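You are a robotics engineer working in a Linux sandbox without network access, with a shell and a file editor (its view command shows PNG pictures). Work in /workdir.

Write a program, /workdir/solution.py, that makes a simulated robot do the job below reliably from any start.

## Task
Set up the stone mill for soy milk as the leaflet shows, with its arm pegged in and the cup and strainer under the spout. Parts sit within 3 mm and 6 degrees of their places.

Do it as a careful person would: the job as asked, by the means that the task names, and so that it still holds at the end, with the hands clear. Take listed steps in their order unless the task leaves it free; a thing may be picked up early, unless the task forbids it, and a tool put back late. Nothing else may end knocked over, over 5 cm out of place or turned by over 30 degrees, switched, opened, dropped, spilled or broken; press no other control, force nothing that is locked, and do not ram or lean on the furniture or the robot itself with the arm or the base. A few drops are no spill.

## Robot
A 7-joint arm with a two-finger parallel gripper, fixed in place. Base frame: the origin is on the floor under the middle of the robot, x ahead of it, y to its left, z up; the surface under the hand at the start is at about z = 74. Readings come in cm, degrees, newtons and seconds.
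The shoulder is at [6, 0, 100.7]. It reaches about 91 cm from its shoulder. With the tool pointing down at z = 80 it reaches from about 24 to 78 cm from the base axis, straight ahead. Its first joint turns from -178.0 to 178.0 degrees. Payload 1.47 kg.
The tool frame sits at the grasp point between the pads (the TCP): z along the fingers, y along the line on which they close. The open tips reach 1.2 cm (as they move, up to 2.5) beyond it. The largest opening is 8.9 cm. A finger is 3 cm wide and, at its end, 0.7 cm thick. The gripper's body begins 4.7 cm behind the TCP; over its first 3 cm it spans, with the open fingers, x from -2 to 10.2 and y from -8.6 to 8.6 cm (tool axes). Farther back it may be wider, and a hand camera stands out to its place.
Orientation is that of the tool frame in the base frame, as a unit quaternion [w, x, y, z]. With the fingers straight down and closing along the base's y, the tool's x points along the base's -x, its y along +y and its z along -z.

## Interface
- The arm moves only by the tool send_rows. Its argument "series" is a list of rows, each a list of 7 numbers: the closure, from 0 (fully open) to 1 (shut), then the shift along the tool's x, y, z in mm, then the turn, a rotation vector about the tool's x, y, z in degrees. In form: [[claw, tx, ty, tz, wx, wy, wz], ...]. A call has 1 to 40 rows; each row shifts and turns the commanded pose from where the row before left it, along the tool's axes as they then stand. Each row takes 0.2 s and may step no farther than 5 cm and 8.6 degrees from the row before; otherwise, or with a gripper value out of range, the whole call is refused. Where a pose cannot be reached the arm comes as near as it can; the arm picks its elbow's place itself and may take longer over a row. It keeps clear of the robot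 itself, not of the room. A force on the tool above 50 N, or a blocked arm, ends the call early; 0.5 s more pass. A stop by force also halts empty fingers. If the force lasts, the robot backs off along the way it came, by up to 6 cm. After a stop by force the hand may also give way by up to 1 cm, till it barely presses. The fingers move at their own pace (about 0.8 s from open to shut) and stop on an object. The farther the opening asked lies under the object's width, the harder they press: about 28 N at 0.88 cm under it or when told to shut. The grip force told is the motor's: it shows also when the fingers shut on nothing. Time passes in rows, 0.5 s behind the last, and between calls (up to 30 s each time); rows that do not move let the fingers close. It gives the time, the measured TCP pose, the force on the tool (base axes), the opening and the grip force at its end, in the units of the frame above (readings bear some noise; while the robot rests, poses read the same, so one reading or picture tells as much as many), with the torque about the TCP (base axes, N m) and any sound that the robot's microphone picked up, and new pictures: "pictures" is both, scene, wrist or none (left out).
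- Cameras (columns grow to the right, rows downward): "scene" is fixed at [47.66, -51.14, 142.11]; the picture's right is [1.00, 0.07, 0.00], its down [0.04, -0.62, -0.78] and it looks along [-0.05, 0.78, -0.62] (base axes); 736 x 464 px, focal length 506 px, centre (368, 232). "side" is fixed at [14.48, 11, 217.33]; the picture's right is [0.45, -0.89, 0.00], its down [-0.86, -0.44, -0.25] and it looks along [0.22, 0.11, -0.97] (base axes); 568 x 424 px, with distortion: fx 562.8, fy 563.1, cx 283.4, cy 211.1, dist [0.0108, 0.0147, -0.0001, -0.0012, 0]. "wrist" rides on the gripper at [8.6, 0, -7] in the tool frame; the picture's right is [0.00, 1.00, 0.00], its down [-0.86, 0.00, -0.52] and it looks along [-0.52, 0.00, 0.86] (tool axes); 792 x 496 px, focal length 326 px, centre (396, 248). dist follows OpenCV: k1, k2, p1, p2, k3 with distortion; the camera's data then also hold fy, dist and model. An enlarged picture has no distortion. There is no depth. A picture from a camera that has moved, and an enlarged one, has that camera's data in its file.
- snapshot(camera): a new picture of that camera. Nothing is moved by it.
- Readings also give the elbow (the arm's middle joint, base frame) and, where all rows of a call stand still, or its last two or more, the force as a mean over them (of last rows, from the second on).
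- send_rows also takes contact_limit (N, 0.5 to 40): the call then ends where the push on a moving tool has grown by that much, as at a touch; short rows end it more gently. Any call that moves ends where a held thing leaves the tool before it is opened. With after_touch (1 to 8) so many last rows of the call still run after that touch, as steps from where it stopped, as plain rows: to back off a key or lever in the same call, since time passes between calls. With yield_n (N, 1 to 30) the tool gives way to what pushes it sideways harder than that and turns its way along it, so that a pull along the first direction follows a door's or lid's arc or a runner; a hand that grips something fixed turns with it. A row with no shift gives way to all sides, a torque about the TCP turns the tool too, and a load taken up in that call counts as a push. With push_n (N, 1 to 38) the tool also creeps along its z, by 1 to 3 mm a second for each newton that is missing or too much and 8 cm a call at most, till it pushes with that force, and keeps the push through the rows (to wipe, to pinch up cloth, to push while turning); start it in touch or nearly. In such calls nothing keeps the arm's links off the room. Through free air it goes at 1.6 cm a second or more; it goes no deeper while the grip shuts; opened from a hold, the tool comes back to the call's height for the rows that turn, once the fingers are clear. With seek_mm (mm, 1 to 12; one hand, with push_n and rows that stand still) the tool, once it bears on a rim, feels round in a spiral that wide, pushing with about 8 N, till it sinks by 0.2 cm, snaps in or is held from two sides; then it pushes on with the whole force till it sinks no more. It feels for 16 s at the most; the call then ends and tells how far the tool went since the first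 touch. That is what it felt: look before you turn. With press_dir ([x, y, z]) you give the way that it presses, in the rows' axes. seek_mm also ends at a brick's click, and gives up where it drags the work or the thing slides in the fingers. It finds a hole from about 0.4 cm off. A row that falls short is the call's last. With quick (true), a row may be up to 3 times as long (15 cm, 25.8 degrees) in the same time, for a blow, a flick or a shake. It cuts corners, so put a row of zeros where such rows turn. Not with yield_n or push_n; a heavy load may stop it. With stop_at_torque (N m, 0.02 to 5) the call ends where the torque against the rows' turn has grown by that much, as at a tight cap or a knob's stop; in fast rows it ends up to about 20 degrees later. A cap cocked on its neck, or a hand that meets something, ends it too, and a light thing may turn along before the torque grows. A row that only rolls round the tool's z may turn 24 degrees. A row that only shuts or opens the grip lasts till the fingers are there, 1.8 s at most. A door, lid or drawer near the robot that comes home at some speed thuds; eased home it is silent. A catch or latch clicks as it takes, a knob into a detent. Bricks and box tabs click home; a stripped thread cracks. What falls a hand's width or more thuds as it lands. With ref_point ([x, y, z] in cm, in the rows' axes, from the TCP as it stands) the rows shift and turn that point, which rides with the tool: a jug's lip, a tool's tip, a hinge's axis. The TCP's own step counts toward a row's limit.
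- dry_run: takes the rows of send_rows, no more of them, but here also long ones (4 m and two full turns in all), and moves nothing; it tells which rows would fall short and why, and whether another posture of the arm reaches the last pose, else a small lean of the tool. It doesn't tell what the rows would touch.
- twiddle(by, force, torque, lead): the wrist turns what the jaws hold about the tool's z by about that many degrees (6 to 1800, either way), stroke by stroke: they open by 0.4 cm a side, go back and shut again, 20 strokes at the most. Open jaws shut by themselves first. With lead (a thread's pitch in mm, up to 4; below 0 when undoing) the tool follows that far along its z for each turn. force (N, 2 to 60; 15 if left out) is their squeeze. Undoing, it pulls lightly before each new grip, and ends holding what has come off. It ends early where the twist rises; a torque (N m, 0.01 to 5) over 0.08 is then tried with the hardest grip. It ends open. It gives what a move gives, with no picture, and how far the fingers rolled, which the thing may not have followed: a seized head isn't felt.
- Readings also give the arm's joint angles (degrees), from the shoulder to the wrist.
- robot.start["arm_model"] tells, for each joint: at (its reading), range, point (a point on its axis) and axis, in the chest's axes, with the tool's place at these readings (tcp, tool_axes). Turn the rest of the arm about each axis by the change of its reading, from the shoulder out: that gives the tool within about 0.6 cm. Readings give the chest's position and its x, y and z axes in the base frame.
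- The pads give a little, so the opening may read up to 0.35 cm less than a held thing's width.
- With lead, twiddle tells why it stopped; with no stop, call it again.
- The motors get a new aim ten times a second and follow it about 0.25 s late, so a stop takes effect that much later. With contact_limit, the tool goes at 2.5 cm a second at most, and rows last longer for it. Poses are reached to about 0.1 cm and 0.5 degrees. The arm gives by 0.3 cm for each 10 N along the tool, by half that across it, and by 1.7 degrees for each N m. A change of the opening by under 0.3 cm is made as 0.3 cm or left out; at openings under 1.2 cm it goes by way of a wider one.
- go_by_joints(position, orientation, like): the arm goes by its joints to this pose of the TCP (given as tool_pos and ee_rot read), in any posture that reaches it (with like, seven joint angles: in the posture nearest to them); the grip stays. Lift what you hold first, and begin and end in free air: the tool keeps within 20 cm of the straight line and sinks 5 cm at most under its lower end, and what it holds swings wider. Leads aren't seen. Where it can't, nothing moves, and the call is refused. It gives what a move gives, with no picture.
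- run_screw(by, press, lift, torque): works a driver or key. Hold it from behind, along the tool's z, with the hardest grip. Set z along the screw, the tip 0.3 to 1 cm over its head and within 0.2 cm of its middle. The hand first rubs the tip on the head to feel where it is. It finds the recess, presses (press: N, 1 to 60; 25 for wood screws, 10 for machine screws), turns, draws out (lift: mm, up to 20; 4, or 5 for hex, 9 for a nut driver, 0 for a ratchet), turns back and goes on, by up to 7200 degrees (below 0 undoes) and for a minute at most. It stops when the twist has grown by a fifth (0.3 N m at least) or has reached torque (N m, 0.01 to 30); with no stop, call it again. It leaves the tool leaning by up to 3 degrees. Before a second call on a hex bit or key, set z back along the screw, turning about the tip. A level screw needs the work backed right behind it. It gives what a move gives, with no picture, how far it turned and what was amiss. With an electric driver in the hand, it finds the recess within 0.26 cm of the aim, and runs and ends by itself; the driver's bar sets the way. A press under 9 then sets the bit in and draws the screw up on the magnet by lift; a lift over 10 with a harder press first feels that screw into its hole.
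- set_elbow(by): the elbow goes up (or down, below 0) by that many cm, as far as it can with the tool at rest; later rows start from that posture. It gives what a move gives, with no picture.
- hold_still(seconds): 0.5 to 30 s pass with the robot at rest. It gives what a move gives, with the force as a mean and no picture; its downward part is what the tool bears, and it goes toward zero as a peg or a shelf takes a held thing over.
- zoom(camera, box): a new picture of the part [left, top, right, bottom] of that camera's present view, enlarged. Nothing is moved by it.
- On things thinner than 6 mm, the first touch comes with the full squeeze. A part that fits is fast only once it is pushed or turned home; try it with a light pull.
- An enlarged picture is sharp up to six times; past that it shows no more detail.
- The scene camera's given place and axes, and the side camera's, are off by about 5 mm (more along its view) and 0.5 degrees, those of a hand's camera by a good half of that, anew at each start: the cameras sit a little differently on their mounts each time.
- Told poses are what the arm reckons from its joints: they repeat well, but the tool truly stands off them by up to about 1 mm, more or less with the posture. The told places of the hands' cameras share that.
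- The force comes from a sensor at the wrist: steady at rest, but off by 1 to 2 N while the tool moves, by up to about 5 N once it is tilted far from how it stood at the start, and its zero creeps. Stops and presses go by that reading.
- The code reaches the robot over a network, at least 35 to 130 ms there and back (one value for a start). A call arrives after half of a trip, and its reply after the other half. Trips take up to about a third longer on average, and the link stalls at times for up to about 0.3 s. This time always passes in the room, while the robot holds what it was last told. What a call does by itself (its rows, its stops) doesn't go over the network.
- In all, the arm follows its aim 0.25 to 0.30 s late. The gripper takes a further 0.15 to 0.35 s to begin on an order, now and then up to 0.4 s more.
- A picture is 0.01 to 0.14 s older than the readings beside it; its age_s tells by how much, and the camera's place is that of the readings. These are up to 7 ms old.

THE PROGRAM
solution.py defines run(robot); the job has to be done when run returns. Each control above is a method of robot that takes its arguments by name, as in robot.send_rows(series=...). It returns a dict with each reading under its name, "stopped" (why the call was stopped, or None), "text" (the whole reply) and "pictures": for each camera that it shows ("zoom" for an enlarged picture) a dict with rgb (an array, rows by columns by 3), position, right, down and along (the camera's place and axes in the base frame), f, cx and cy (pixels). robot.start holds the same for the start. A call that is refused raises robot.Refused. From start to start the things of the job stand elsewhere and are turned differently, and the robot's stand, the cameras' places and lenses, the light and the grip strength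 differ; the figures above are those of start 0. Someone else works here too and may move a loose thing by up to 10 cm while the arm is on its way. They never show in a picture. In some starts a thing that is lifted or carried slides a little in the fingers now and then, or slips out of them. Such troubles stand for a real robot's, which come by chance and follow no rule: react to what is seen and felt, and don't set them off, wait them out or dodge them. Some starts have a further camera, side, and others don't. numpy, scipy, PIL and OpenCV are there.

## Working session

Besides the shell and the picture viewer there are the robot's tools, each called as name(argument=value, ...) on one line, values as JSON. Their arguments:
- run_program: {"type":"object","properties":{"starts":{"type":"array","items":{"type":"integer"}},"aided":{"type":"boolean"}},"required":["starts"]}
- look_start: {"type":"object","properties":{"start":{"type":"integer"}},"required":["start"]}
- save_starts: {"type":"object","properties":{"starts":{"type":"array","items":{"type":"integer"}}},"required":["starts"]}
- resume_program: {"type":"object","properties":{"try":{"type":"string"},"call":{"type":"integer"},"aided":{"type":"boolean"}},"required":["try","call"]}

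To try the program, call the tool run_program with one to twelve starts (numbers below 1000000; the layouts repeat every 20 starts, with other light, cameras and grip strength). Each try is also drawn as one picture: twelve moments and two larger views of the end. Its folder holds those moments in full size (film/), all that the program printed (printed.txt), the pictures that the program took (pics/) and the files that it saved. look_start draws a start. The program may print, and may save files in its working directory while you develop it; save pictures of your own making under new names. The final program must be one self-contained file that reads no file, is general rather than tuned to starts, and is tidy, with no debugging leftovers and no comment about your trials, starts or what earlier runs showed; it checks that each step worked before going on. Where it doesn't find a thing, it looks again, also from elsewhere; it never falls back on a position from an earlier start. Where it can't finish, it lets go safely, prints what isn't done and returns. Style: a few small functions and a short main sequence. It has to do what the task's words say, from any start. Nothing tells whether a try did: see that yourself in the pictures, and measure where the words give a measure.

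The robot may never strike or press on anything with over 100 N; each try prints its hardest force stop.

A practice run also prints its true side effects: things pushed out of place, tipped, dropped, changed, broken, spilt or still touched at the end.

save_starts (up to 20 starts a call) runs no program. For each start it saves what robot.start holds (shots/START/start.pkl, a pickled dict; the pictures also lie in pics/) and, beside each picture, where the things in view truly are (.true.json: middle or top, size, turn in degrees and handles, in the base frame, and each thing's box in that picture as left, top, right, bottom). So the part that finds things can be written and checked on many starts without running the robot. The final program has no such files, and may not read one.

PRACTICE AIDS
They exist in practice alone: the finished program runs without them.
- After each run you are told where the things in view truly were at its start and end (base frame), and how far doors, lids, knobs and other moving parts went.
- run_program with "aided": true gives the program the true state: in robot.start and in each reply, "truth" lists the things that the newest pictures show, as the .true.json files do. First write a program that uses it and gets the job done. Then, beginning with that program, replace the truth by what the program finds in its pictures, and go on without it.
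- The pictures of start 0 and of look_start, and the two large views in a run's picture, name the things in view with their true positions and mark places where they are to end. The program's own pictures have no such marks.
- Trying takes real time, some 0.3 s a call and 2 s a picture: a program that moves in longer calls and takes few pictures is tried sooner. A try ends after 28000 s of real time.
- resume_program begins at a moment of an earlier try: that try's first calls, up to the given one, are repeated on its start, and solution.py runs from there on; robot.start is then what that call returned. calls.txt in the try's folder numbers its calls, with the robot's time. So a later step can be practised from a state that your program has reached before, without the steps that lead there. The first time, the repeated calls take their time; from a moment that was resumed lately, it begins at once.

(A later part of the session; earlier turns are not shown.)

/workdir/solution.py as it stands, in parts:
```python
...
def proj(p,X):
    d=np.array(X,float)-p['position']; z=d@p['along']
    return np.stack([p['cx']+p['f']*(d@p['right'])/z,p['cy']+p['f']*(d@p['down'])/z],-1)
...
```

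View /tmp/a.png

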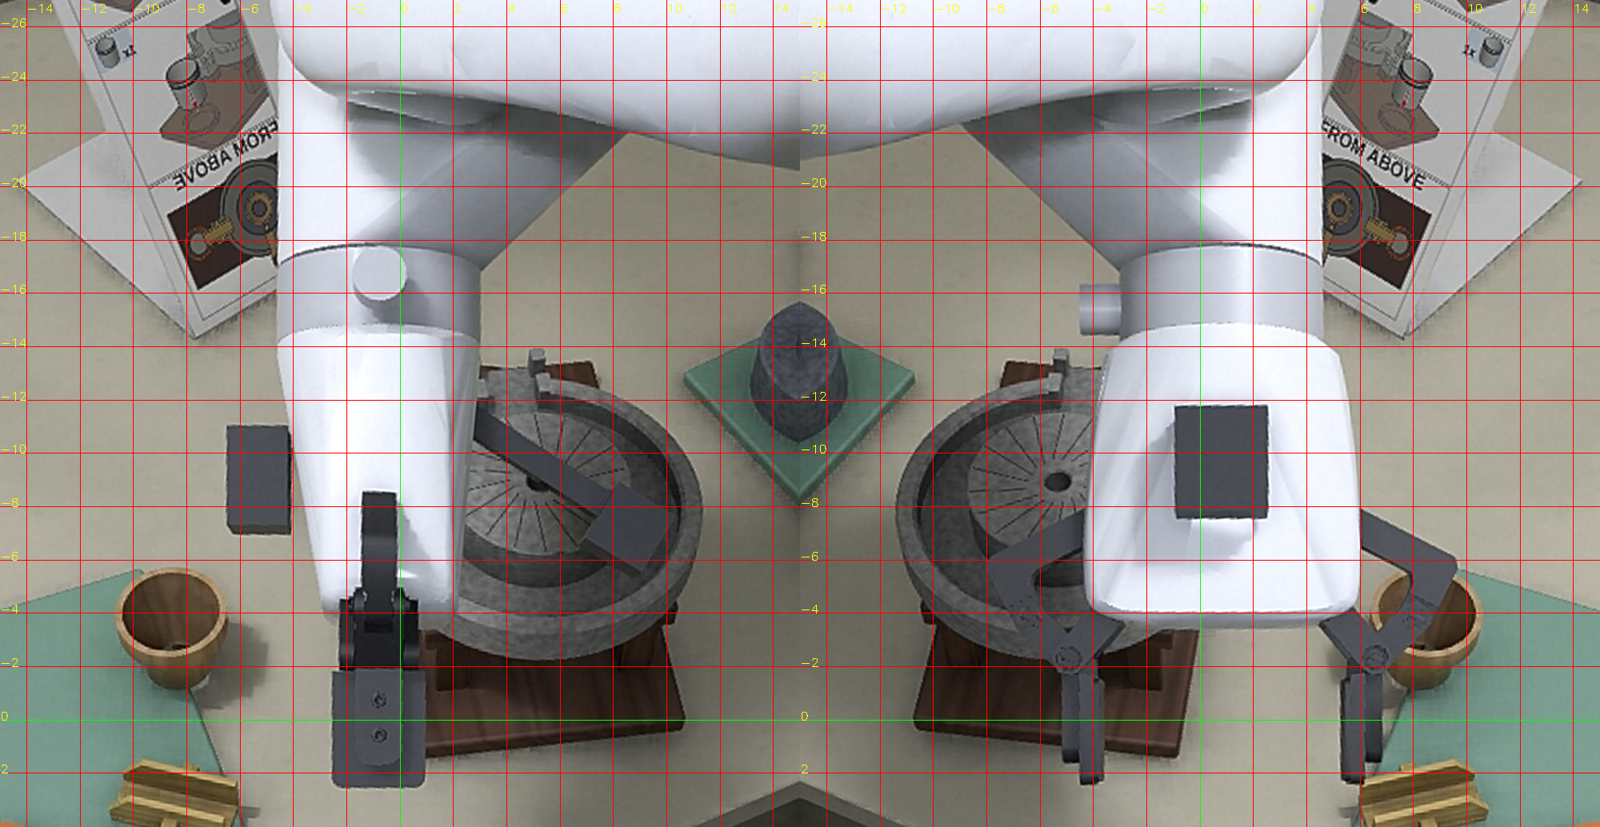

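```bash
cd /workdir
mkdir -p src; cat > src/a_geometry.py <<'E'
"""Sets up the stone mill as its leaflet shows. Lengths are in cm, poses are 4 x 4 matrices."""
import cv2
import numpy as np
from scipy.spatial.transform import Rotation

X, Y, Z = np.eye(3)


# ---------------------------------------------------------------- geometry

def unit(v):
    v = np.asarray(v, float)
    return v / (np.linalg.norm(v, axis=-1, keepdims=True) + 1e-12)


def pose(position=(0, 0, 0), rotation=np.eye(3)):
    T = np.eye(4)
    T[:3, :3], T[:3, 3] = rotation, position
    return T


def shift(x=0.0, y=0.0, z=0.0):
    return pose((x, y, z))


def turn(axis, degrees):
    return pose(rotation=Rotation.from_rotvec(unit(axis) * np.radians(degrees)).as_matrix())


def inverse(T):
    return pose(-T[:3, :3].T @ T[:3, 3], T[:3, :3].T)


def apply(T, points):
    return np.asarray(points, float) @ T[:3, :3].T + T[:3, 3]


def small_move(step):
    return pose(step[:3], Rotation.from_rotvec(step[3:]).as_matrix())


def as_step(T):
    return np.r_[T[:3, 3], Rotation.from_matrix(T[:3, :3]).as_rotvec()]


def angle(a, b):
    return np.degrees(np.arccos(np.clip(unit(a) @ unit(b), -1, 1)))


def align(a, b):
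    """The least turn that takes direction a to direction b."""
    axis = np.cross(a, b)
    if np.linalg.norm(axis) < 1e-9:
        axis = np.cross(a, (0.3, 0.5, 0.8))
    return turn(axis, angle(a, b))


def spread(a, b, step):
    """Evenly spaced points between a and b, ends left out."""
    a, b = np.asarray(a, float), np.asarray(b, float)
    n = max(1, round(np.linalg.norm(b - a) / step))
    return a + np.multiply.outer((np.arange(n) + 0.5) / n, b - a)


def line(a, b, step):
    """Points of a straight edge, each with its tangent."""
    points = spread(a, b, step)
    return np.c_[points, np.tile(unit(np.subtract(b, a)), (len(points), 1))]


def circle(radius, z, step, x=0.0, y=0.0):
    """Points of a level round edge, each with its tangent."""
    t = spread([0], [2 * np.pi], min(step / radius, 0.3))[:, 0]
    c, s = np.cos(t), np.sin(t)
    return np.c_[x + radius * c, y + radius * s, z + 0 * t, -s, c, 0 * t]


def moved(T, samples):
    """Moves points that each carry a direction."""
    return np.c_[apply(T, samples[:, :3]), samples[:, 3:] @ T[:3, :3].T]


def polygon_distance(corners, points, sides):
    """Signed distance of 2D points from an anticlockwise polygon, measured to the given sides."""
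    along = np.roll(corners, -1, 0) - corners
    dx, dy = points[:, :1] - corners[:, 0], points[:, 1:] - corners[:, 1]
    t = np.clip((dx * along[:, 0] + dy * along[:, 1]) / (along ** 2).sum(1), 0, 1)
    gap = np.sqrt(((dx - t * along[:, 0]) ** 2 + (dy - t * along[:, 1]) ** 2)[:, sides].min(1))
    crossings = ((dy >= 0) != (dy >= along[:, 1])) & ((dx * along[:, 1] < dy * along[:, 0]) == (along[:, 1] > 0))
    return np.where(crossings.sum(1) % 2, -gap, gap)


class Lathe:
    """A solid of revolution about z, from its anticlockwise (radius, height) outline."""

    def __init__(self, outline, colour, frame=np.eye(4)):
        self.corners, self.colour, self.frame = np.array(outline, float), colour, frame
        ends = np.roll(self.corners, -1, 0)
        self.real = self.corners[:, 0] + ends[:, 0] > 0
        self.sides = list(zip(self.corners[self.real], ends[self.real]))

    def distance(self, points):
        p = apply(inverse(self.frame), points)
        return polygon_distance(self.corners, np.c_[np.hypot(p[:, 0], p[:, 1]), p[:, 2]], self.real)

    def surface(self, step):
        rings = []
        for a, b in self.sides:
            dr, dz = unit(b - a)
            for r, z in spread(a, b, step):
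                ring = circle(r, z, step)
                rings.append(np.c_[ring[:, :3], dz * ring[:, 4], -dz * ring[:, 3], 0 * ring[:, 5] - dr])
        return moved(self.frame, np.vstack(rings))

    def edges(self, step, eye):
        """The sharp rims, and the flanks as they are outlined from the eye."""
        c = self.corners
        bends = (unit(c - np.roll(c, 1, 0)) * unit(np.roll(c, -1, 0) - c)).sum(1)
        found = [circle(r, z, step) for (r, z), bend in zip(c, bends) if r > 0 and bend < 0.9]
        ex, ey, ez = apply(inverse(self.frame), eye)
        for (r0, z0), (r1, z1) in self.sides:
            if z1 - z0 > 0.25:
                cosine = (r0 + (ez - z0) * (r1 - r0) / (z1 - z0)) / (np.hypot(ex, ey) + 1e-9)
                for side in (1, -1) if abs(cosine) < 1 else ():
                    t = np.arctan2(ey, ex) + side * np.arccos(cosine)
                    out = np.array([np.cos(t), np.sin(t), 0])
                    found.append(line(r0 * out + z0 * Z, r1 * out + z1 * Z, step))
        return moved(self.frame, np.vstack(found))


class Prism:
    """An anticlockwise (x, y) outline drawn out between two heights."""

    def __init__(self, outline, low, high, colour, frame=np.eye(4)):
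        self.corners, self.colour, self.frame = np.array(outline, float), colour, frame
        self.low, self.high = low, high
        self.sides = list(zip(self.corners, np.roll(self.corners, -1, 0)))

    def distance(self, points):
        p = apply(inverse(self.frame), points)
        flat = polygon_distance(self.corners, p[:, :2], slice(None))
        tall = np.maximum(self.low - p[:, 2], p[:, 2] - self.high)
        return np.minimum(np.maximum(flat, tall), 0) + np.hypot(np.maximum(flat, 0), np.maximum(tall, 0))

    def surface(self, step):
        found = []
        for a, b in self.sides:
            dx, dy = unit(b - a)
            found += [(*p, z, dy, -dx, 0) for p in spread(a, b, step) for z, in spread([self.low], [self.high], step)]
        low, high = self.corners.min(0), self.corners.max(0)
        grid = np.array([(x, y) for x, in spread(low[:1], high[:1], step) for y, in spread(low[1:], high[1:], step)])
        for p in grid[polygon_distance(self.corners, grid, slice(None)) < 0]:
            found += [(*p, self.low, 0, 0, -1), (*p, self.high, 0, 0, 1)]
        return moved(self.frame, np.array(found))

    def edges(self, step, eye):
        found = [line((*a, z), (*b, z), step) for a, b in self.sides for z in (self.low, self.high)]
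        found += [line((*a, self.low), (*a, self.high), step) for a in self.corners]
        return moved(self.frame, np.vstack(found))


def block(x0, x1, y0, y1, z0, z1, colour=None, frame=np.eye(4)):
    y0, y1 = sorted((y0, y1))
    return Prism([(x0, y0), (x1, y0), (x1, y1), (x0, y1)], z0, z1, colour, frame)


class Shape:
    """A rigid body: solids, and marks (holes, stripes, grooves) that show as edges on them."""

    def __init__(self, solids, marks=(), step=0.25):
        self.solids, self.step = solids, step
        self.marks = np.vstack([np.zeros((0, 6)), *marks])

    def distance(self, points):
        return np.min([solid.distance(points) for solid in self.solids], 0)

    def edges(self, eye):
        return np.vstack([solid.edges(self.step, eye) for solid in self.solids] + [self.marks])

    def hides(self, points, eye):
        """Which points have this body between them and the eye."""
        rays = unit(eye - points)
        gone, hidden = np.full(len(points), 0.07), np.zeros(len(points), bool)
        live = np.arange(len(points))
        for _ in range(40):
            gap = self.distance(points[live] + gone[live, None] * rays[live])
            hidden[live] = gap < -0.004
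            gone[live] += np.maximum(gap, 0.04) + 0.06 * gone[live]
            live = live[~hidden[live] & (gone[live] < 14)]
            if not len(live):
                break
        return hidden
E
cat > dev/models.py <<'E'
import sys; sys.path.insert(0,'/workdir/src')
from a_geometry import *
SIDE=turn(X,90)  # outline (x,z), drawn out along -y
D0=dict(
 basin=dict(R=8.5,Ri=7.5,rim=10.4,rimc=.15,rimci=.25,bot=7.6,floor=8.8,Rs=4.6,top=11.8,sc=.1,hole=.68,bx0=-7.5,bx1=17.8,by=6.5,bz=1.5,rx=13.6,rri=2.65,rro=3.15,rz=2.0,
            p0=7.3,p1=8.8,p2=9.7,p3=10.6,py0=1.35,py1=2.1,pz=10.4),
 stone=dict(R=4.7,h=3.6,c=.2,Rc=2.55,H=5.1,cc=.2,Ri=1.95,d=3.6,hx=3.7,hr=.4,sy=1.0,s0=1.0,s1=2.4,fx=-1.1,fr=.45),
 arm=dict(t=1.3,w=.9,wt=.7,lt=.3,x1=5.9,x2=7.0,W=1.3,x3=8.9,W2=.65,L=9.6,h1=1.8,r1=.4,h2=8.2,r2=.55),
 pivot=dict(R=.6,L=2.8,c=.15,cz=.15),
 peg=dict(rt=.15,zt=.3,r=.3,z=2.1,R=.6,L=4.5,c=.2,cz=.2),
 handle=dict(rt=.35,zt=.2,r=.5,z=1.2,r1=.85,r2=1.05,z2=3.8,r3=1.1,z3=6.6,r4=.7,L=7.3),
 hopper=dict(r0=1.65,z0=.15,r=1.8,z1=2.0,R=2.9,z2=3.8,H=4.9,Ri=2.55,ri=1.4),
 cup=dict(r0=2.35,z0=.15,r=2.5,R=2.9,z1=5.05,H=5.2,Ro=2.8,Ri=2.6,s0=4.2,s1=4.6),
 strainer=dict(r0=1.9,r1=2.3,z1=1.8,R=2.9,H=3.4,Ri=2.55,ri=2.1,rf=1.7,zf=.2),
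 spout=dict(x0=-2.8,x1=3.4,y=1.3,yi=.95,H=2.5,xb=2.2,zb=1.0,zf=.35,lx=.4,ly=2.05,lz=1.7,lz0=0.0),
)
def make(name,d):
    g=type('D',(),d); C=None
    if name=='basin':
        S=[Lathe([(0,g.bot),(g.R,g.bot),(g.R,g.rim-g.rimc),(g.R-g.rimc,g.rim),(g.Ri+g.rimci,g.rim),(g.Ri,g.rim-g.rimci),(g.Ri,g.floor),(g.Rs,g.floor),(g.Rs,g.top-g.sc),(g.Rs-g.sc,g.top),(g.hole,g.top),(g.hole,g.top-1.4),(0,g.top-1.4)],C),
           block(g.bx0,g.bx1,-g.by,g.by,0,g.bz),Lathe([(g.rri,g.bz),(g.rro,g.bz),(g.rro,g.rz),(g.rri,g.rz)],C,shift(g.rx)),block(g.p0,g.p3,-g.py1,g.py1,g.bot,g.floor)]
        S+=[block(a,b,s*g.py0,s*g.py1,g.floor,g.pz) for a,b in((g.p0,g.p1),(g.p2,g.p3)) for s in(1,-1)]
        return Shape(S,step=.25)
    if name=='stone':
        sx=np.sqrt(g.R**2-g.sy**2); st=.12
        arc=lambda z:(lambda c:c[(abs(c[:,1])<g.sy)&(c[:,0]>0)])(circle(g.R,z,st))
        return Shape([Lathe([(0,0),(g.R-g.c,0),(g.R,g.c),(g.R,g.h-g.c),(g.R-g.c,g.h),(g.Rc,g.h),(g.Rc,g.H-g.cc),(g.Rc-g.cc,g.H),(g.Ri,g.H),(g.Ri,g.d),(0,g.d)],C)],
          [circle(g.hr,g.h,.08,g.hx),circle(g.fr,g.d,.1,g.fx),arc(g.s0),arc(g.s1)]+[line((sx,s*g.sy,g.s0),(sx,s*g.sy,g.s1),st) for s in(1,-1)],.2)
    if name=='arm':
        half=[(0,g.wt),(g.lt,g.w),(g.x1,g.w),(g.x2,g.W),(g.x3,g.W),(g.L,g.W2)]
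        return Shape([Prism([(x,-y) for x,y in half]+half[::-1],-g.t/2,g.t/2,C)],[circle(r,s*g.t/2,.1,x) for x,r in((g.h1,g.r1),(g.h2,g.r2)) for s in(1,-1)],.12)
    if name=='pivot': return Shape([Lathe([(0,0),(g.R-g.c,0),(g.R,g.cz),(g.R,g.L-g.cz),(g.R-g.c,g.L),(0,g.L)],C)],step=.08)
    if name=='peg': return Shape([Lathe([(0,0),(g.rt,0),(g.r,g.zt),(g.r,g.z),(g.R,g.z),(g.R,g.L-g.cz),(g.R-g.c,g.L),(0,g.L)],C)],step=.08)
    if name=='handle': return Shape([Lathe([(0,0),(g.rt,0),(g.r,g.zt),(g.r,g.z),(g.r1,g.z),(g.r2,g.z2),(g.r3,g.z3),(g.r4,g.L),(0,g.L)],C)],step=.1)
    if name=='hopper': return Shape([Lathe([(g.ri,0),(g.r0,0),(g.r,g.z0),(g.r,g.z1),(g.R,g.z2),(g.R,g.H),(g.Ri,g.H),(g.Ri,g.z2),(g.ri,g.z1)],C)],step=.15)
    if name=='cup':
        rr=lambda z:g.r+(g.R-g.r)*(z-g.z0)/(g.z1-g.z0)
        return Shape([Lathe([(0,0),(g.r0,0),(g.r,g.z0),(g.R,g.z1),(g.Ro,g.H),(g.Ri,g.H),(g.r-.3,.4),(0,.4)],C)],[circle(rr(z),z,.15) for z in(g.s0,g.s1)],.15)
    if name=='strainer': return Shape([Lathe([(0,0),(g.r0,0),(g.r1,g.z1),(g.R,g.z1),(g.R,g.H),(g.Ri,g.H),(g.ri,g.z1),(g.rf,g.zf),(0,g.zf)],C)],step=.15)
    if name=='spout':
        wall=[(g.x0,0),(g.x1,0),(g.x1,g.zb),(g.xb,g.H),(g.x0,g.H)]
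        return Shape([Prism(wall,g.yi,g.y,C,SIDE),Prism(wall,-g.y,-g.yi,C,SIDE),block(g.x0,g.x1,-g.yi,g.yi,0,g.zf)]+[block(-g.lx,g.lx,s*g.y,s*g.ly,g.lz0,g.lz) for s in(1,-1)],step=.12)
E
cat > dev/measure.py <<'E'
import sys,glob,pickle,json,os
sys.path.insert(0,'/workdir/dev')
from models import *
from PIL import Image
class V:
    def __init__(s,f):
        z,r=pickle.load(open(f,'rb')); s.rgb=z['rgb']; s.f=z['f']; s.c=np.array([z['cx'],z['cy']])-.5
        s.told=pose(z['position'],Rotation.from_matrix(np.c_[z['right'],z['down'],z['along']]).as_matrix()); s.T=s.told; s.name=f
        s.id=int(f.split('/v')[1][:2]); s.r=r
        s.img=cv2.GaussianBlur(np.log(s.rgb.astype(np.float32)+12),(0,0),.8)
    def proj(s,P):
        c=apply(inverse(s.T),P); return s.c+s.f*c[:,:2]/c[:,2:]
def vis(shape,T,v,extra=None):
    eye=apply(inverse(T),v.T[:3,3]); e=shape.edges(eye); uv=v.proj(apply(T,e[:,:3]))
    ok=(uv>4).all(1)&(uv<np.array(v.rgb.shape[1::-1])-4).all(1)
    ok[ok]=~shape.hides(e[ok,:3],eye)
    if extra: ok&=extra(e)
    return e,ok
def match(v,P,Tn,sig):
    uv=v.proj(P); t=unit(v.proj(P+.01*Tn)-uv); n=np.c_[-t[:,1],t[:,0]]
    s=max(sig*v.f/np.linalg.norm(P.mean(0)-v.T[:3,3]),1.); W=int(2.5*s)+2; k=np.arange(-W,W+1)
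    prof=0
    for o in(-3,-1.5,0,1.5,3):
        q=(uv[:,None]+n[:,None]*k[None,:,None]+o*t[:,None]).astype(np.float32)
        prof=prof+cv2.remap(v.img,q[...,0],q[...,1],cv2.INTER_LINEAR,borderMode=cv2.BORDER_REPLICATE)/5
    g=np.linalg.norm(prof[:,2:]-prof[:,:-2],axis=2)/2; k=k[1:-1]
    pk=np.zeros_like(g); pk[:,1:-1]=np.where((g[:,1:-1]>=g[:,2:])&(g[:,1:-1]>g[:,:-2]),g[:,1:-1],0)
    st=pk**2/(pk**2+.04**2); sc=st*np.exp(-.5*(k/s)**2); j=np.clip(sc.argmax(1),1,len(k)-2); i=np.arange(len(j))
    a,b,c=g[i,j-1],g[i,j],g[i,j+1]; d=k[j]+np.clip(.5*(a-c)/(a-2*b+c-1e-9),-.5,.5)
    return uv+n*d[:,None],n,st[i,j]*(pk[i,j]>.012),s
def overlay(v,items):
    im=(255*(v.rgb/255.)**.7).astype(np.uint8).copy()
    for shape,T,ex in items:
        e,ok=vis(shape,T,v,ex)
        for p in v.proj(apply(T,e[ok,:3])): cv2.circle(im,(int(p[0]*16),int(p[1]*16)),16,(255,0,255),-1,cv2.LINE_AA,4)
    return im
def grid(ims,cols,scale,out):
    while len(ims)%cols: ims.append(ims[0]*0)
    M=np.vstack([np.hstack(ims[i:i+cols]) for i in range(0,len(ims),cols)])
    Image.fromarray(cv2.resize(M,None,fx=scale,fy=scale,interpolation=cv2.INTER_AREA)).save(out)
def basin_mask(d):
    return lambda e:~((e[:,0]>7)&(e[:,0]<8.6)&(abs(e[:,1])<1.3))
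E
cat > dev/t2.py <<'E'
from measure import *
cal=small_move(np.r_[0.012,-0.406,-0.361,np.radians([-0.234,0.143,-0.291])])
T=shift(42.8,38.9,74)@turn(Z,-148)@shift(-4.65)
sh=make('basin',D0['basin']); ims=[]
for k,n in ((0,'basin'),(4,'basin'),(0,'notch'),(3,'notch'),(5,'notch'),(3,'hole')):
    v=V(f'runs/004_start6/v0{k}_{n}.pkl'); v.T=v.told@cal; ims.append(overlay(v,[(sh,T,basin_mask(0))]))
grid(ims,2,.9,'/tmp/a.png')
E
time python3 dev/t2.py
```

```text
real	0m1.639s
user	0m1.673s
sys	0m0.096s
```

View /tmp/a.png

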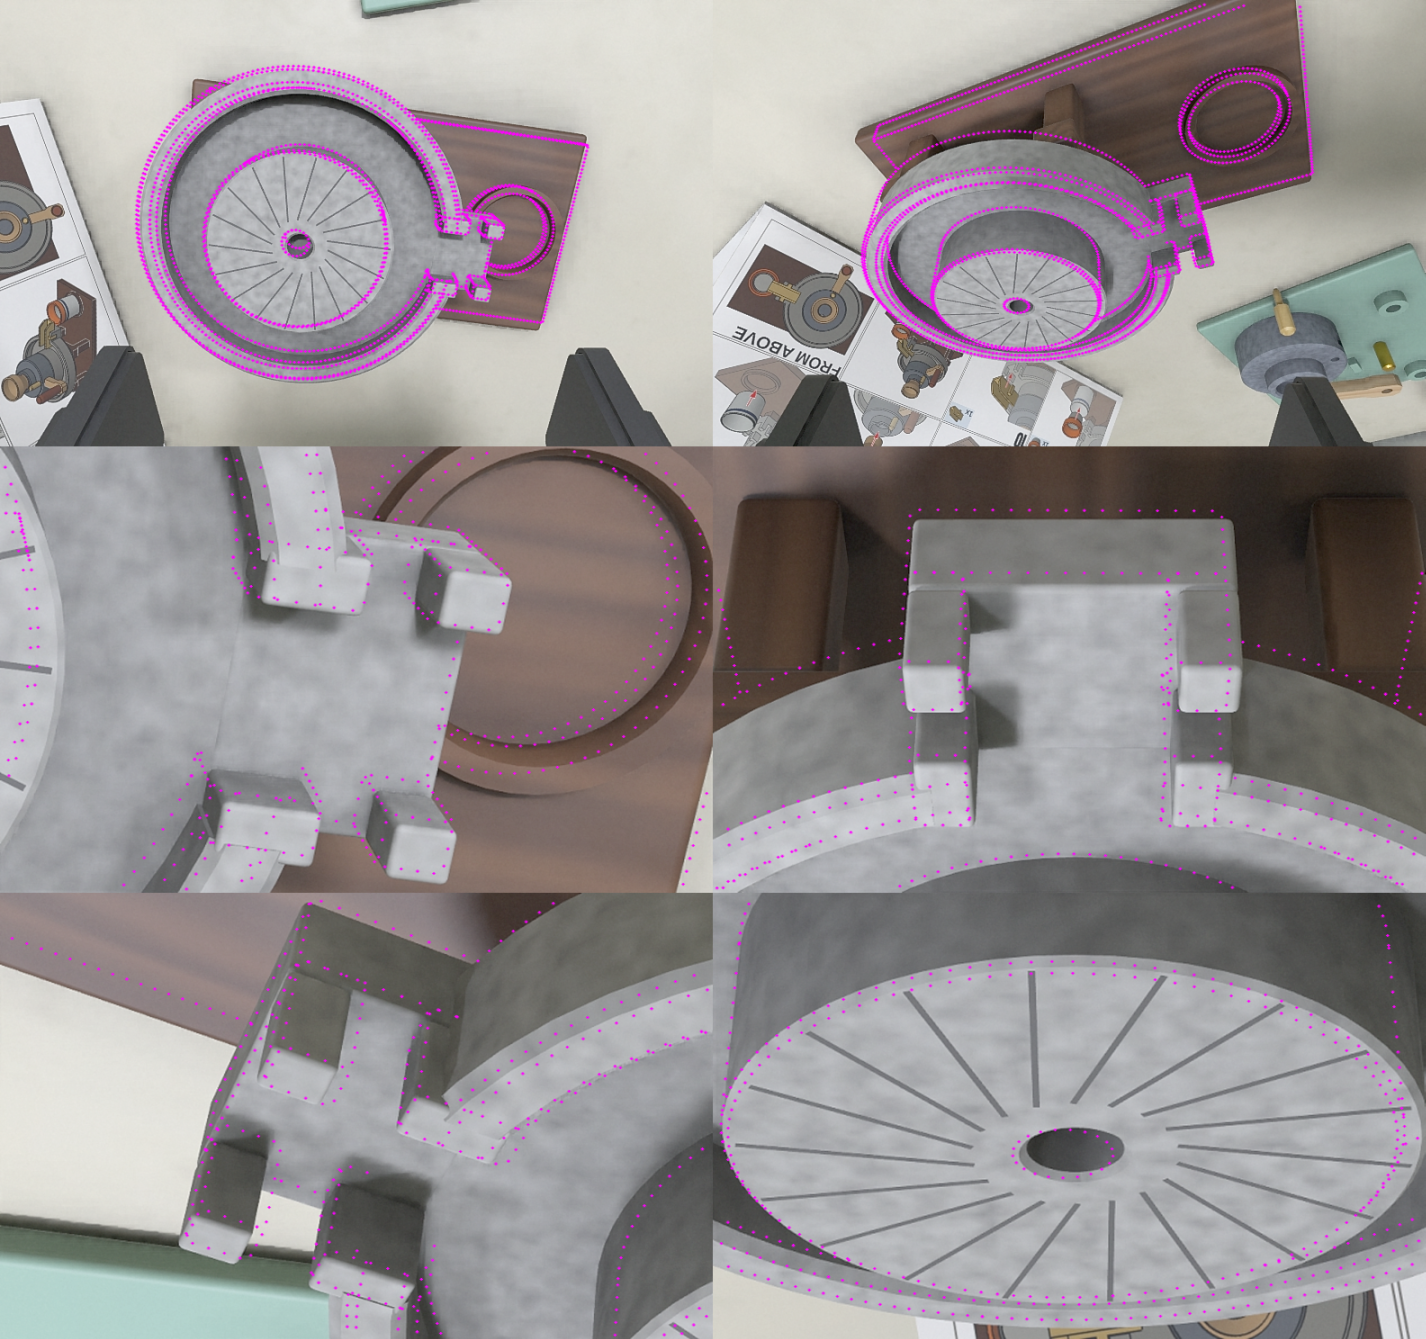

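```bash
cd /workdir; cat >> dev/measure.py <<'E'
def optimise(bodies,views,cal,per,sigs,free_dims=True,free_cam=True,dsig=.15,verbose=True):
    """bodies: dict name->dict(d,T,views,mask,fixed,kind)"""
    for it,sig in enumerate(sigs):
        idx={};n=0
        def reg(k,m):
            nonlocal n; idx[k]=slice(n,n+m); n+=m
        reg('cal',6)
        for i in per: reg(('v',i),6)
        for b,B in bodies.items(): reg((b,'T'),6); reg((b,'d'),len(B['d']))
        H=np.zeros((n,n)); g=np.zeros(n); stats={}
        for v in views: v.T=v.told@per[v.id]@cal
        for b,B in bodies.items():
            kind=B.get('kind',b); sh=make(kind,B['d']); keys=list(B['d'])
            pert=[make(kind,{**B['d'],k:B['d'][k]+1e-6}) for k in keys] if free_dims and sig<.13 else []
            for v in B['views']:
                e,ok=vis(sh,B['T'],v,B.get('mask'))
                if ok.sum()<5: continue
                E=moved(B['T'],e[ok]); P=E[:,:3]; q,nn,w,s=match(v,P,E[:,3:],sig)
                res=lambda P:((v.proj(P)-q)*nn).sum(1)
                r=res(P); G=np.stack([(res(P+1e-4*a)-r)/1e-4 for a in np.eye(3)],1)
                J=np.zeros((len(r),n)); Rc=v.T[:3,:3]; Rb=B['T'][:3,:3]
                Jc=-np.c_[G@Rc,np.cross(P-v.T[:3,3],G)@Rc]
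                if free_cam: J[:,idx['cal']]=Jc; J[:,idx[('v',v.id)]]=Jc
                J[:,idx[(b,'T')]]=np.c_[G@Rb,np.cross(P-B['T'][:3,3],G)@Rb]
                eye=apply(inverse(B['T']),v.T[:3,3])
                for j,p in enumerate(pert):
                    e2=p.edges(eye)
                    if e2.shape==e.shape: J[:,idx[(b,'d')].start+j]=(((e2-e)[ok,:3]@Rb.T)*G).sum(1)/1e-6
                ww=w/(1+(r/(.7*s))**2)**2/s**2*.1
                H+=J.T@(J*ww[:,None]); g+=J.T@(ww*r); stats.setdefault(b,[]).extend(abs(r[w>.3]))
        def prior(k,val,sd):
            sl=idx[k]; i=np.arange(sl.start,sl.stop); H[i,i]+=1/np.array(sd)**2; g[sl]+=val/np.array(sd)**2
        prior('cal',as_step(cal),[.5]*3+[.01]*3)
        for i in per: prior(('v',i),as_step(per[i]),[.04]*3+[.001]*3)
        for b,B in bodies.items():
            prior((b,'T'),as_step(inverse(B['T0'])@B['T']),B['sd'])
            prior((b,'d'),np.array([B['d'][k]-B['d0'][k] for k in B['d']]),[1e-4 if k in B.get('fixed',()) else dsig for k in B['d']])
        x=-np.linalg.solve(H,g)
        cal=cal@small_move(x[idx['cal']])
        for i in per: per[i]=per[i]@small_move(x[idx[('v',i)]])
        for b,B in bodies.items():
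            B['T']=B['T']@small_move(x[idx[(b,'T')]])
            for k,dx in zip(B['d'],x[idx[(b,'d')]]): B['d'][k]+=dx
    for v in views: v.T=v.told@per[v.id]@cal
    if verbose:
        print('cal',(as_step(cal)*[1,1,1,57.3,57.3,57.3]).round(3))
        for b,B in bodies.items():
            print(b,'med res px',np.round(np.median(stats[b]),2),(as_step(inverse(B['T0'])@B['T'])*[1,1,1,57.3,57.3,57.3]).round(2)); print('   ',' '.join(f'{k}={x:.3f}' for k,x in B['d'].items()))
    return cal
E
python3 - <<'E'
s=open('dev/models.py').read()
s=s.replace("R=8.5,Ri=7.5,rim=10.4,rimc=.15,rimci=.25,bot=7.6,floor=8.8,Rs=4.6,top=11.8,sc=.1,hole=.68,bx0=-7.5,bx1=17.8,by=6.5,bz=1.5,rx=13.6,rri=2.65,rro=3.15,rz=2.0","R=8.5,Ri=7.5,rim=10.5,rimc=.15,rimci=.2,bot=7.8,floor=9.0,Rs=4.7,top=11.8,sc=.1,hole=.68,bx0=-8,bx1=17.8,by=7,bz=1.5,rx=13.6,rri=2.75,rro=3.3,rz=2.0")
s=s.replace("py0=1.35,py1=2.1,pz=10.4","py0=1.4,py1=2.2,pz=10.5")
open('dev/models.py','w').write(s)
E
cat > dev/t2.py <<'E'
from measure import *
cal=small_move(np.r_[0.012,-0.406,-0.361,np.radians([-0.234,0.143,-0.291])])
T=shift(42.8,38.9,74)@turn(Z,-148)@shift(-4.65)
vs=[V(f'runs/004_start6/v0{k}_{n}.pkl') for k in range(6) for n in('basin','notch','hole','ring')]
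B=dict(basin=dict(d=dict(D0['basin']),d0=D0['basin'],T=T,T0=T,views=vs,mask=basin_mask(0),sd=[1,1,1,.002,.002,.1],fixed=['top']))
per={i:np.eye(4) for i in range(14)}
cal=optimise(B,vs,cal,per,[.2,.15,.12,.12,.1,.1,.07,.07,.05,.05,.03,.03,.02,.02],dsig=.3)
for i in range(6): print((as_step(per[i])*[1,1,1,57.3,57.3,57.3]).round(3))
pickle.dump((cal,per,B['basin']['d'],B['basin']['T']),open('dev/cal004.pkl','wb'))
sh=make('basin',B['basin']['d'])
grid([overlay(vs[i],[(sh,B['basin']['T'],basin_mask(0))]) for i in(16,19,1,13,21,2)],2,.9,'/tmp/a.png')
E
time python3 dev/t2.py
```

```text
cal [-0.026 -0.397 -0.557 -0.175  0.239 -0.342]
basin med res px 0.28 [ 0.21 -0.14  0.1   0.    0.14  0.51]
    R=8.561 Ri=7.447 rim=10.505 rimc=0.199 rimci=0.204 bot=7.682 floor=9.002 Rs=4.735 top=11.800 sc=0.083 hole=0.653 bx0=-8.044 bx1=17.579 by=7.071 bz=1.424 rx=13.573 rri=2.778 rro=3.312 rz=1.812 p0=7.272 p1=8.599 p2=9.639 p3=10.468 py0=1.403 py1=2.153 pz=10.425
[ 0.     0.014 -0.018 -0.007  0.     0.009]
[-0.005 -0.007 -0.007  0.019 -0.023 -0.006]
[ 0.001  0.014 -0.009 -0.026  0.012  0.015]
[-0.022 -0.017  0.013  0.019 -0.032 -0.003]
[ 0.005  0.006 -0.004 -0.023  0.021 -0.013]
[ 0.021 -0.012  0.022  0.016  0.024 -0.005]
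real	0m31.445s
user	0m59.564s
sys	0m0.200s
```

View /tmp/a.png

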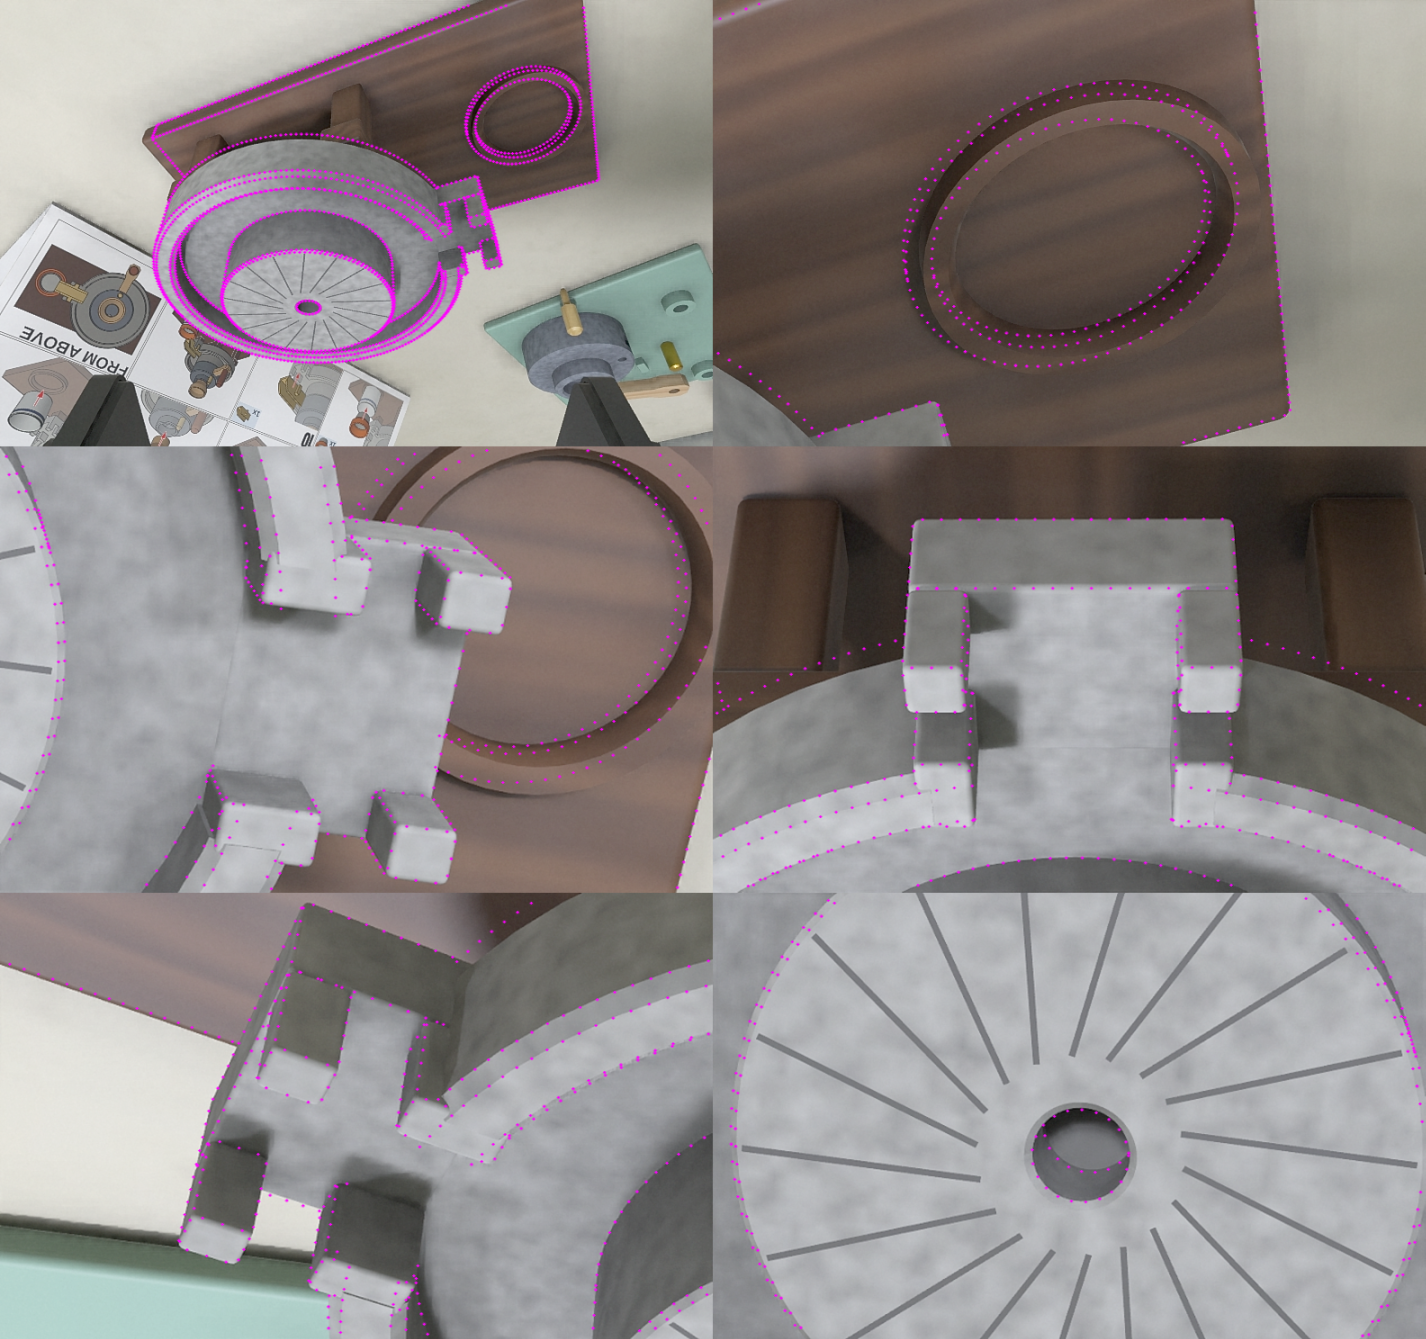

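```bash
cd /workdir; export OMP_NUM_THREADS=1 OPENBLAS_NUM_THREADS=1; python3 - <<'E'
import re
s=open('dev/models.py').read()
a=s.index(" basin=dict("); b=s.index(" stone=dict(")
s=s[:a]+" basin=dict(R=8.5,Ri=7.4,rim=10.5,rimc=.2,rimci=.2,bot=7.7,bc=.4,floor=9.0,Rs=4.7,top=11.8,sc=.1,hole=.65,hc=.1,hz=.1,hd=1.4,bx0=-8.8,bx1=17.5,by=7,bz=1.5,rx=13.8,rri=2.65,rro=3.2,rz=2.1,p0=7.2,p1=8.55,p2=9.55,p3=10.4,py0=1.4,py1=2.15,pz=10.45),\n"+s[b:]
s=s.replace("(0,g.bot),(g.R,g.bot),","(0,g.bot),(g.R-g.bc,g.bot),(g.R,g.bot+g.bc),").replace("(g.hole,g.top),(g.hole,g.top-1.4),(0,g.top-1.4)","(g.hole+g.hc,g.top),(g.hole,g.top-g.hz),(g.hole,g.top-g.hd),(0,g.top-g.hd)")
open('dev/models.py','w').write(s)
s=open('dev/t2.py').read()
s=s.replace("cal=small_move(np.r_[0.012,-0.406,-0.361,np.radians([-0.234,0.143,-0.291])])","cal=small_move(np.r_[-0.026,-0.397,-0.36,np.radians([-0.175,0.239,-0.342])])").replace("shift(-4.65)","shift(-4.4,-.14)").replace("-148","-147.5").replace("fixed=['top']","fixed=['top','R','Rs']").replace("(16,19,1,13,21,2)","(16,19,7,2)").replace("[.2,.15,.12,.12,.1,.1,.07,.07,.05,.05,.03,.03,.02,.02]","[.15,.12,.12,.1,.07,.07,.05,.05,.03,.03,.02,.02]")
open('dev/t2.py','w').write(s)
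E
time python3 dev/t2.py
cat > dev/t3.py <<'E'
from measure import *
cal,per,_,_=pickle.load(open('dev/cal004.pkl','rb'))
R='runs/004_start6/'
def P(x,y,z,yaw,off=(0,0,0)): return shift(x,y,z)@turn(Z,yaw)@shift(*off)
up=[.3,.3,.1,.002,.002,.1]
T=dict(stone=P(19.8,57.4,75,-132),arm=P(8.6,64.5,75.65,-155,(-4.8,0,0)),pivot=P(10.4,56.4,75,0),peg=P(23.5,51.2,74,0),
 handle=shift(-2.7,64.5,75.1)@turn(Z,-139)@turn(X,90)@shift(0,0,-3.65),hopper=P(54.8,23.7,75,0),cup=P(61.8,11.3,75,0),strainer=P(52.4,4.4,75,0),spout=P(44.4,13,75,77,(-.3,0,0)))
if __name__=='__main__':
  ims=[]
  for n,k in (('stone',6),('arm',9),('pivot',6),('peg',6),('handle',9),('hopper',12),('cup',11),('strainer',12),('spout',11)):
    v=V(R+f'v{k:02d}_{n}.pkl'); v.T=v.told@cal; ims.append(overlay(v,[(make(n,D0[n]),T[n],None)]))
  grid(ims,3,.8,'/tmp/b.png')
E
python3 dev/t3.py
```

```text
cal [-0.038 -0.409 -0.33  -0.192  0.263 -0.409]
basin med res px 0.22 [-0.02  0.03  0.09  0.02  0.15  0.07]
    R=8.500 Ri=7.392 rim=10.502 rimc=0.202 rimci=0.202 bot=7.695 bc=0.403 floor=9.009 Rs=4.700 top=11.800 sc=0.098 hole=0.644 hc=0.007 hz=0.100 hd=1.525 bx0=-8.696 bx1=17.406 by=6.988 bz=1.596 rx=13.798 rri=2.615 rro=3.298 rz=2.283 p0=7.216 p1=8.535 p2=9.567 p3=10.388 py0=1.394 py1=2.136 pz=10.422
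[-0.001  0.012 -0.021 -0.009  0.004 -0.001]
[-0.005 -0.005 -0.009  0.017 -0.022 -0.006]
[ 0.     0.018 -0.014 -0.031  0.014  0.014]
[-0.028 -0.023  0.024  0.015 -0.024 -0.003]
[ 0.011  0.006  0.    -0.016  0.012 -0.001]
[ 0.022 -0.011  0.018  0.021  0.019 -0.007]
real	0m32.134s
user	0m31.743s
sys	0m0.185s
```

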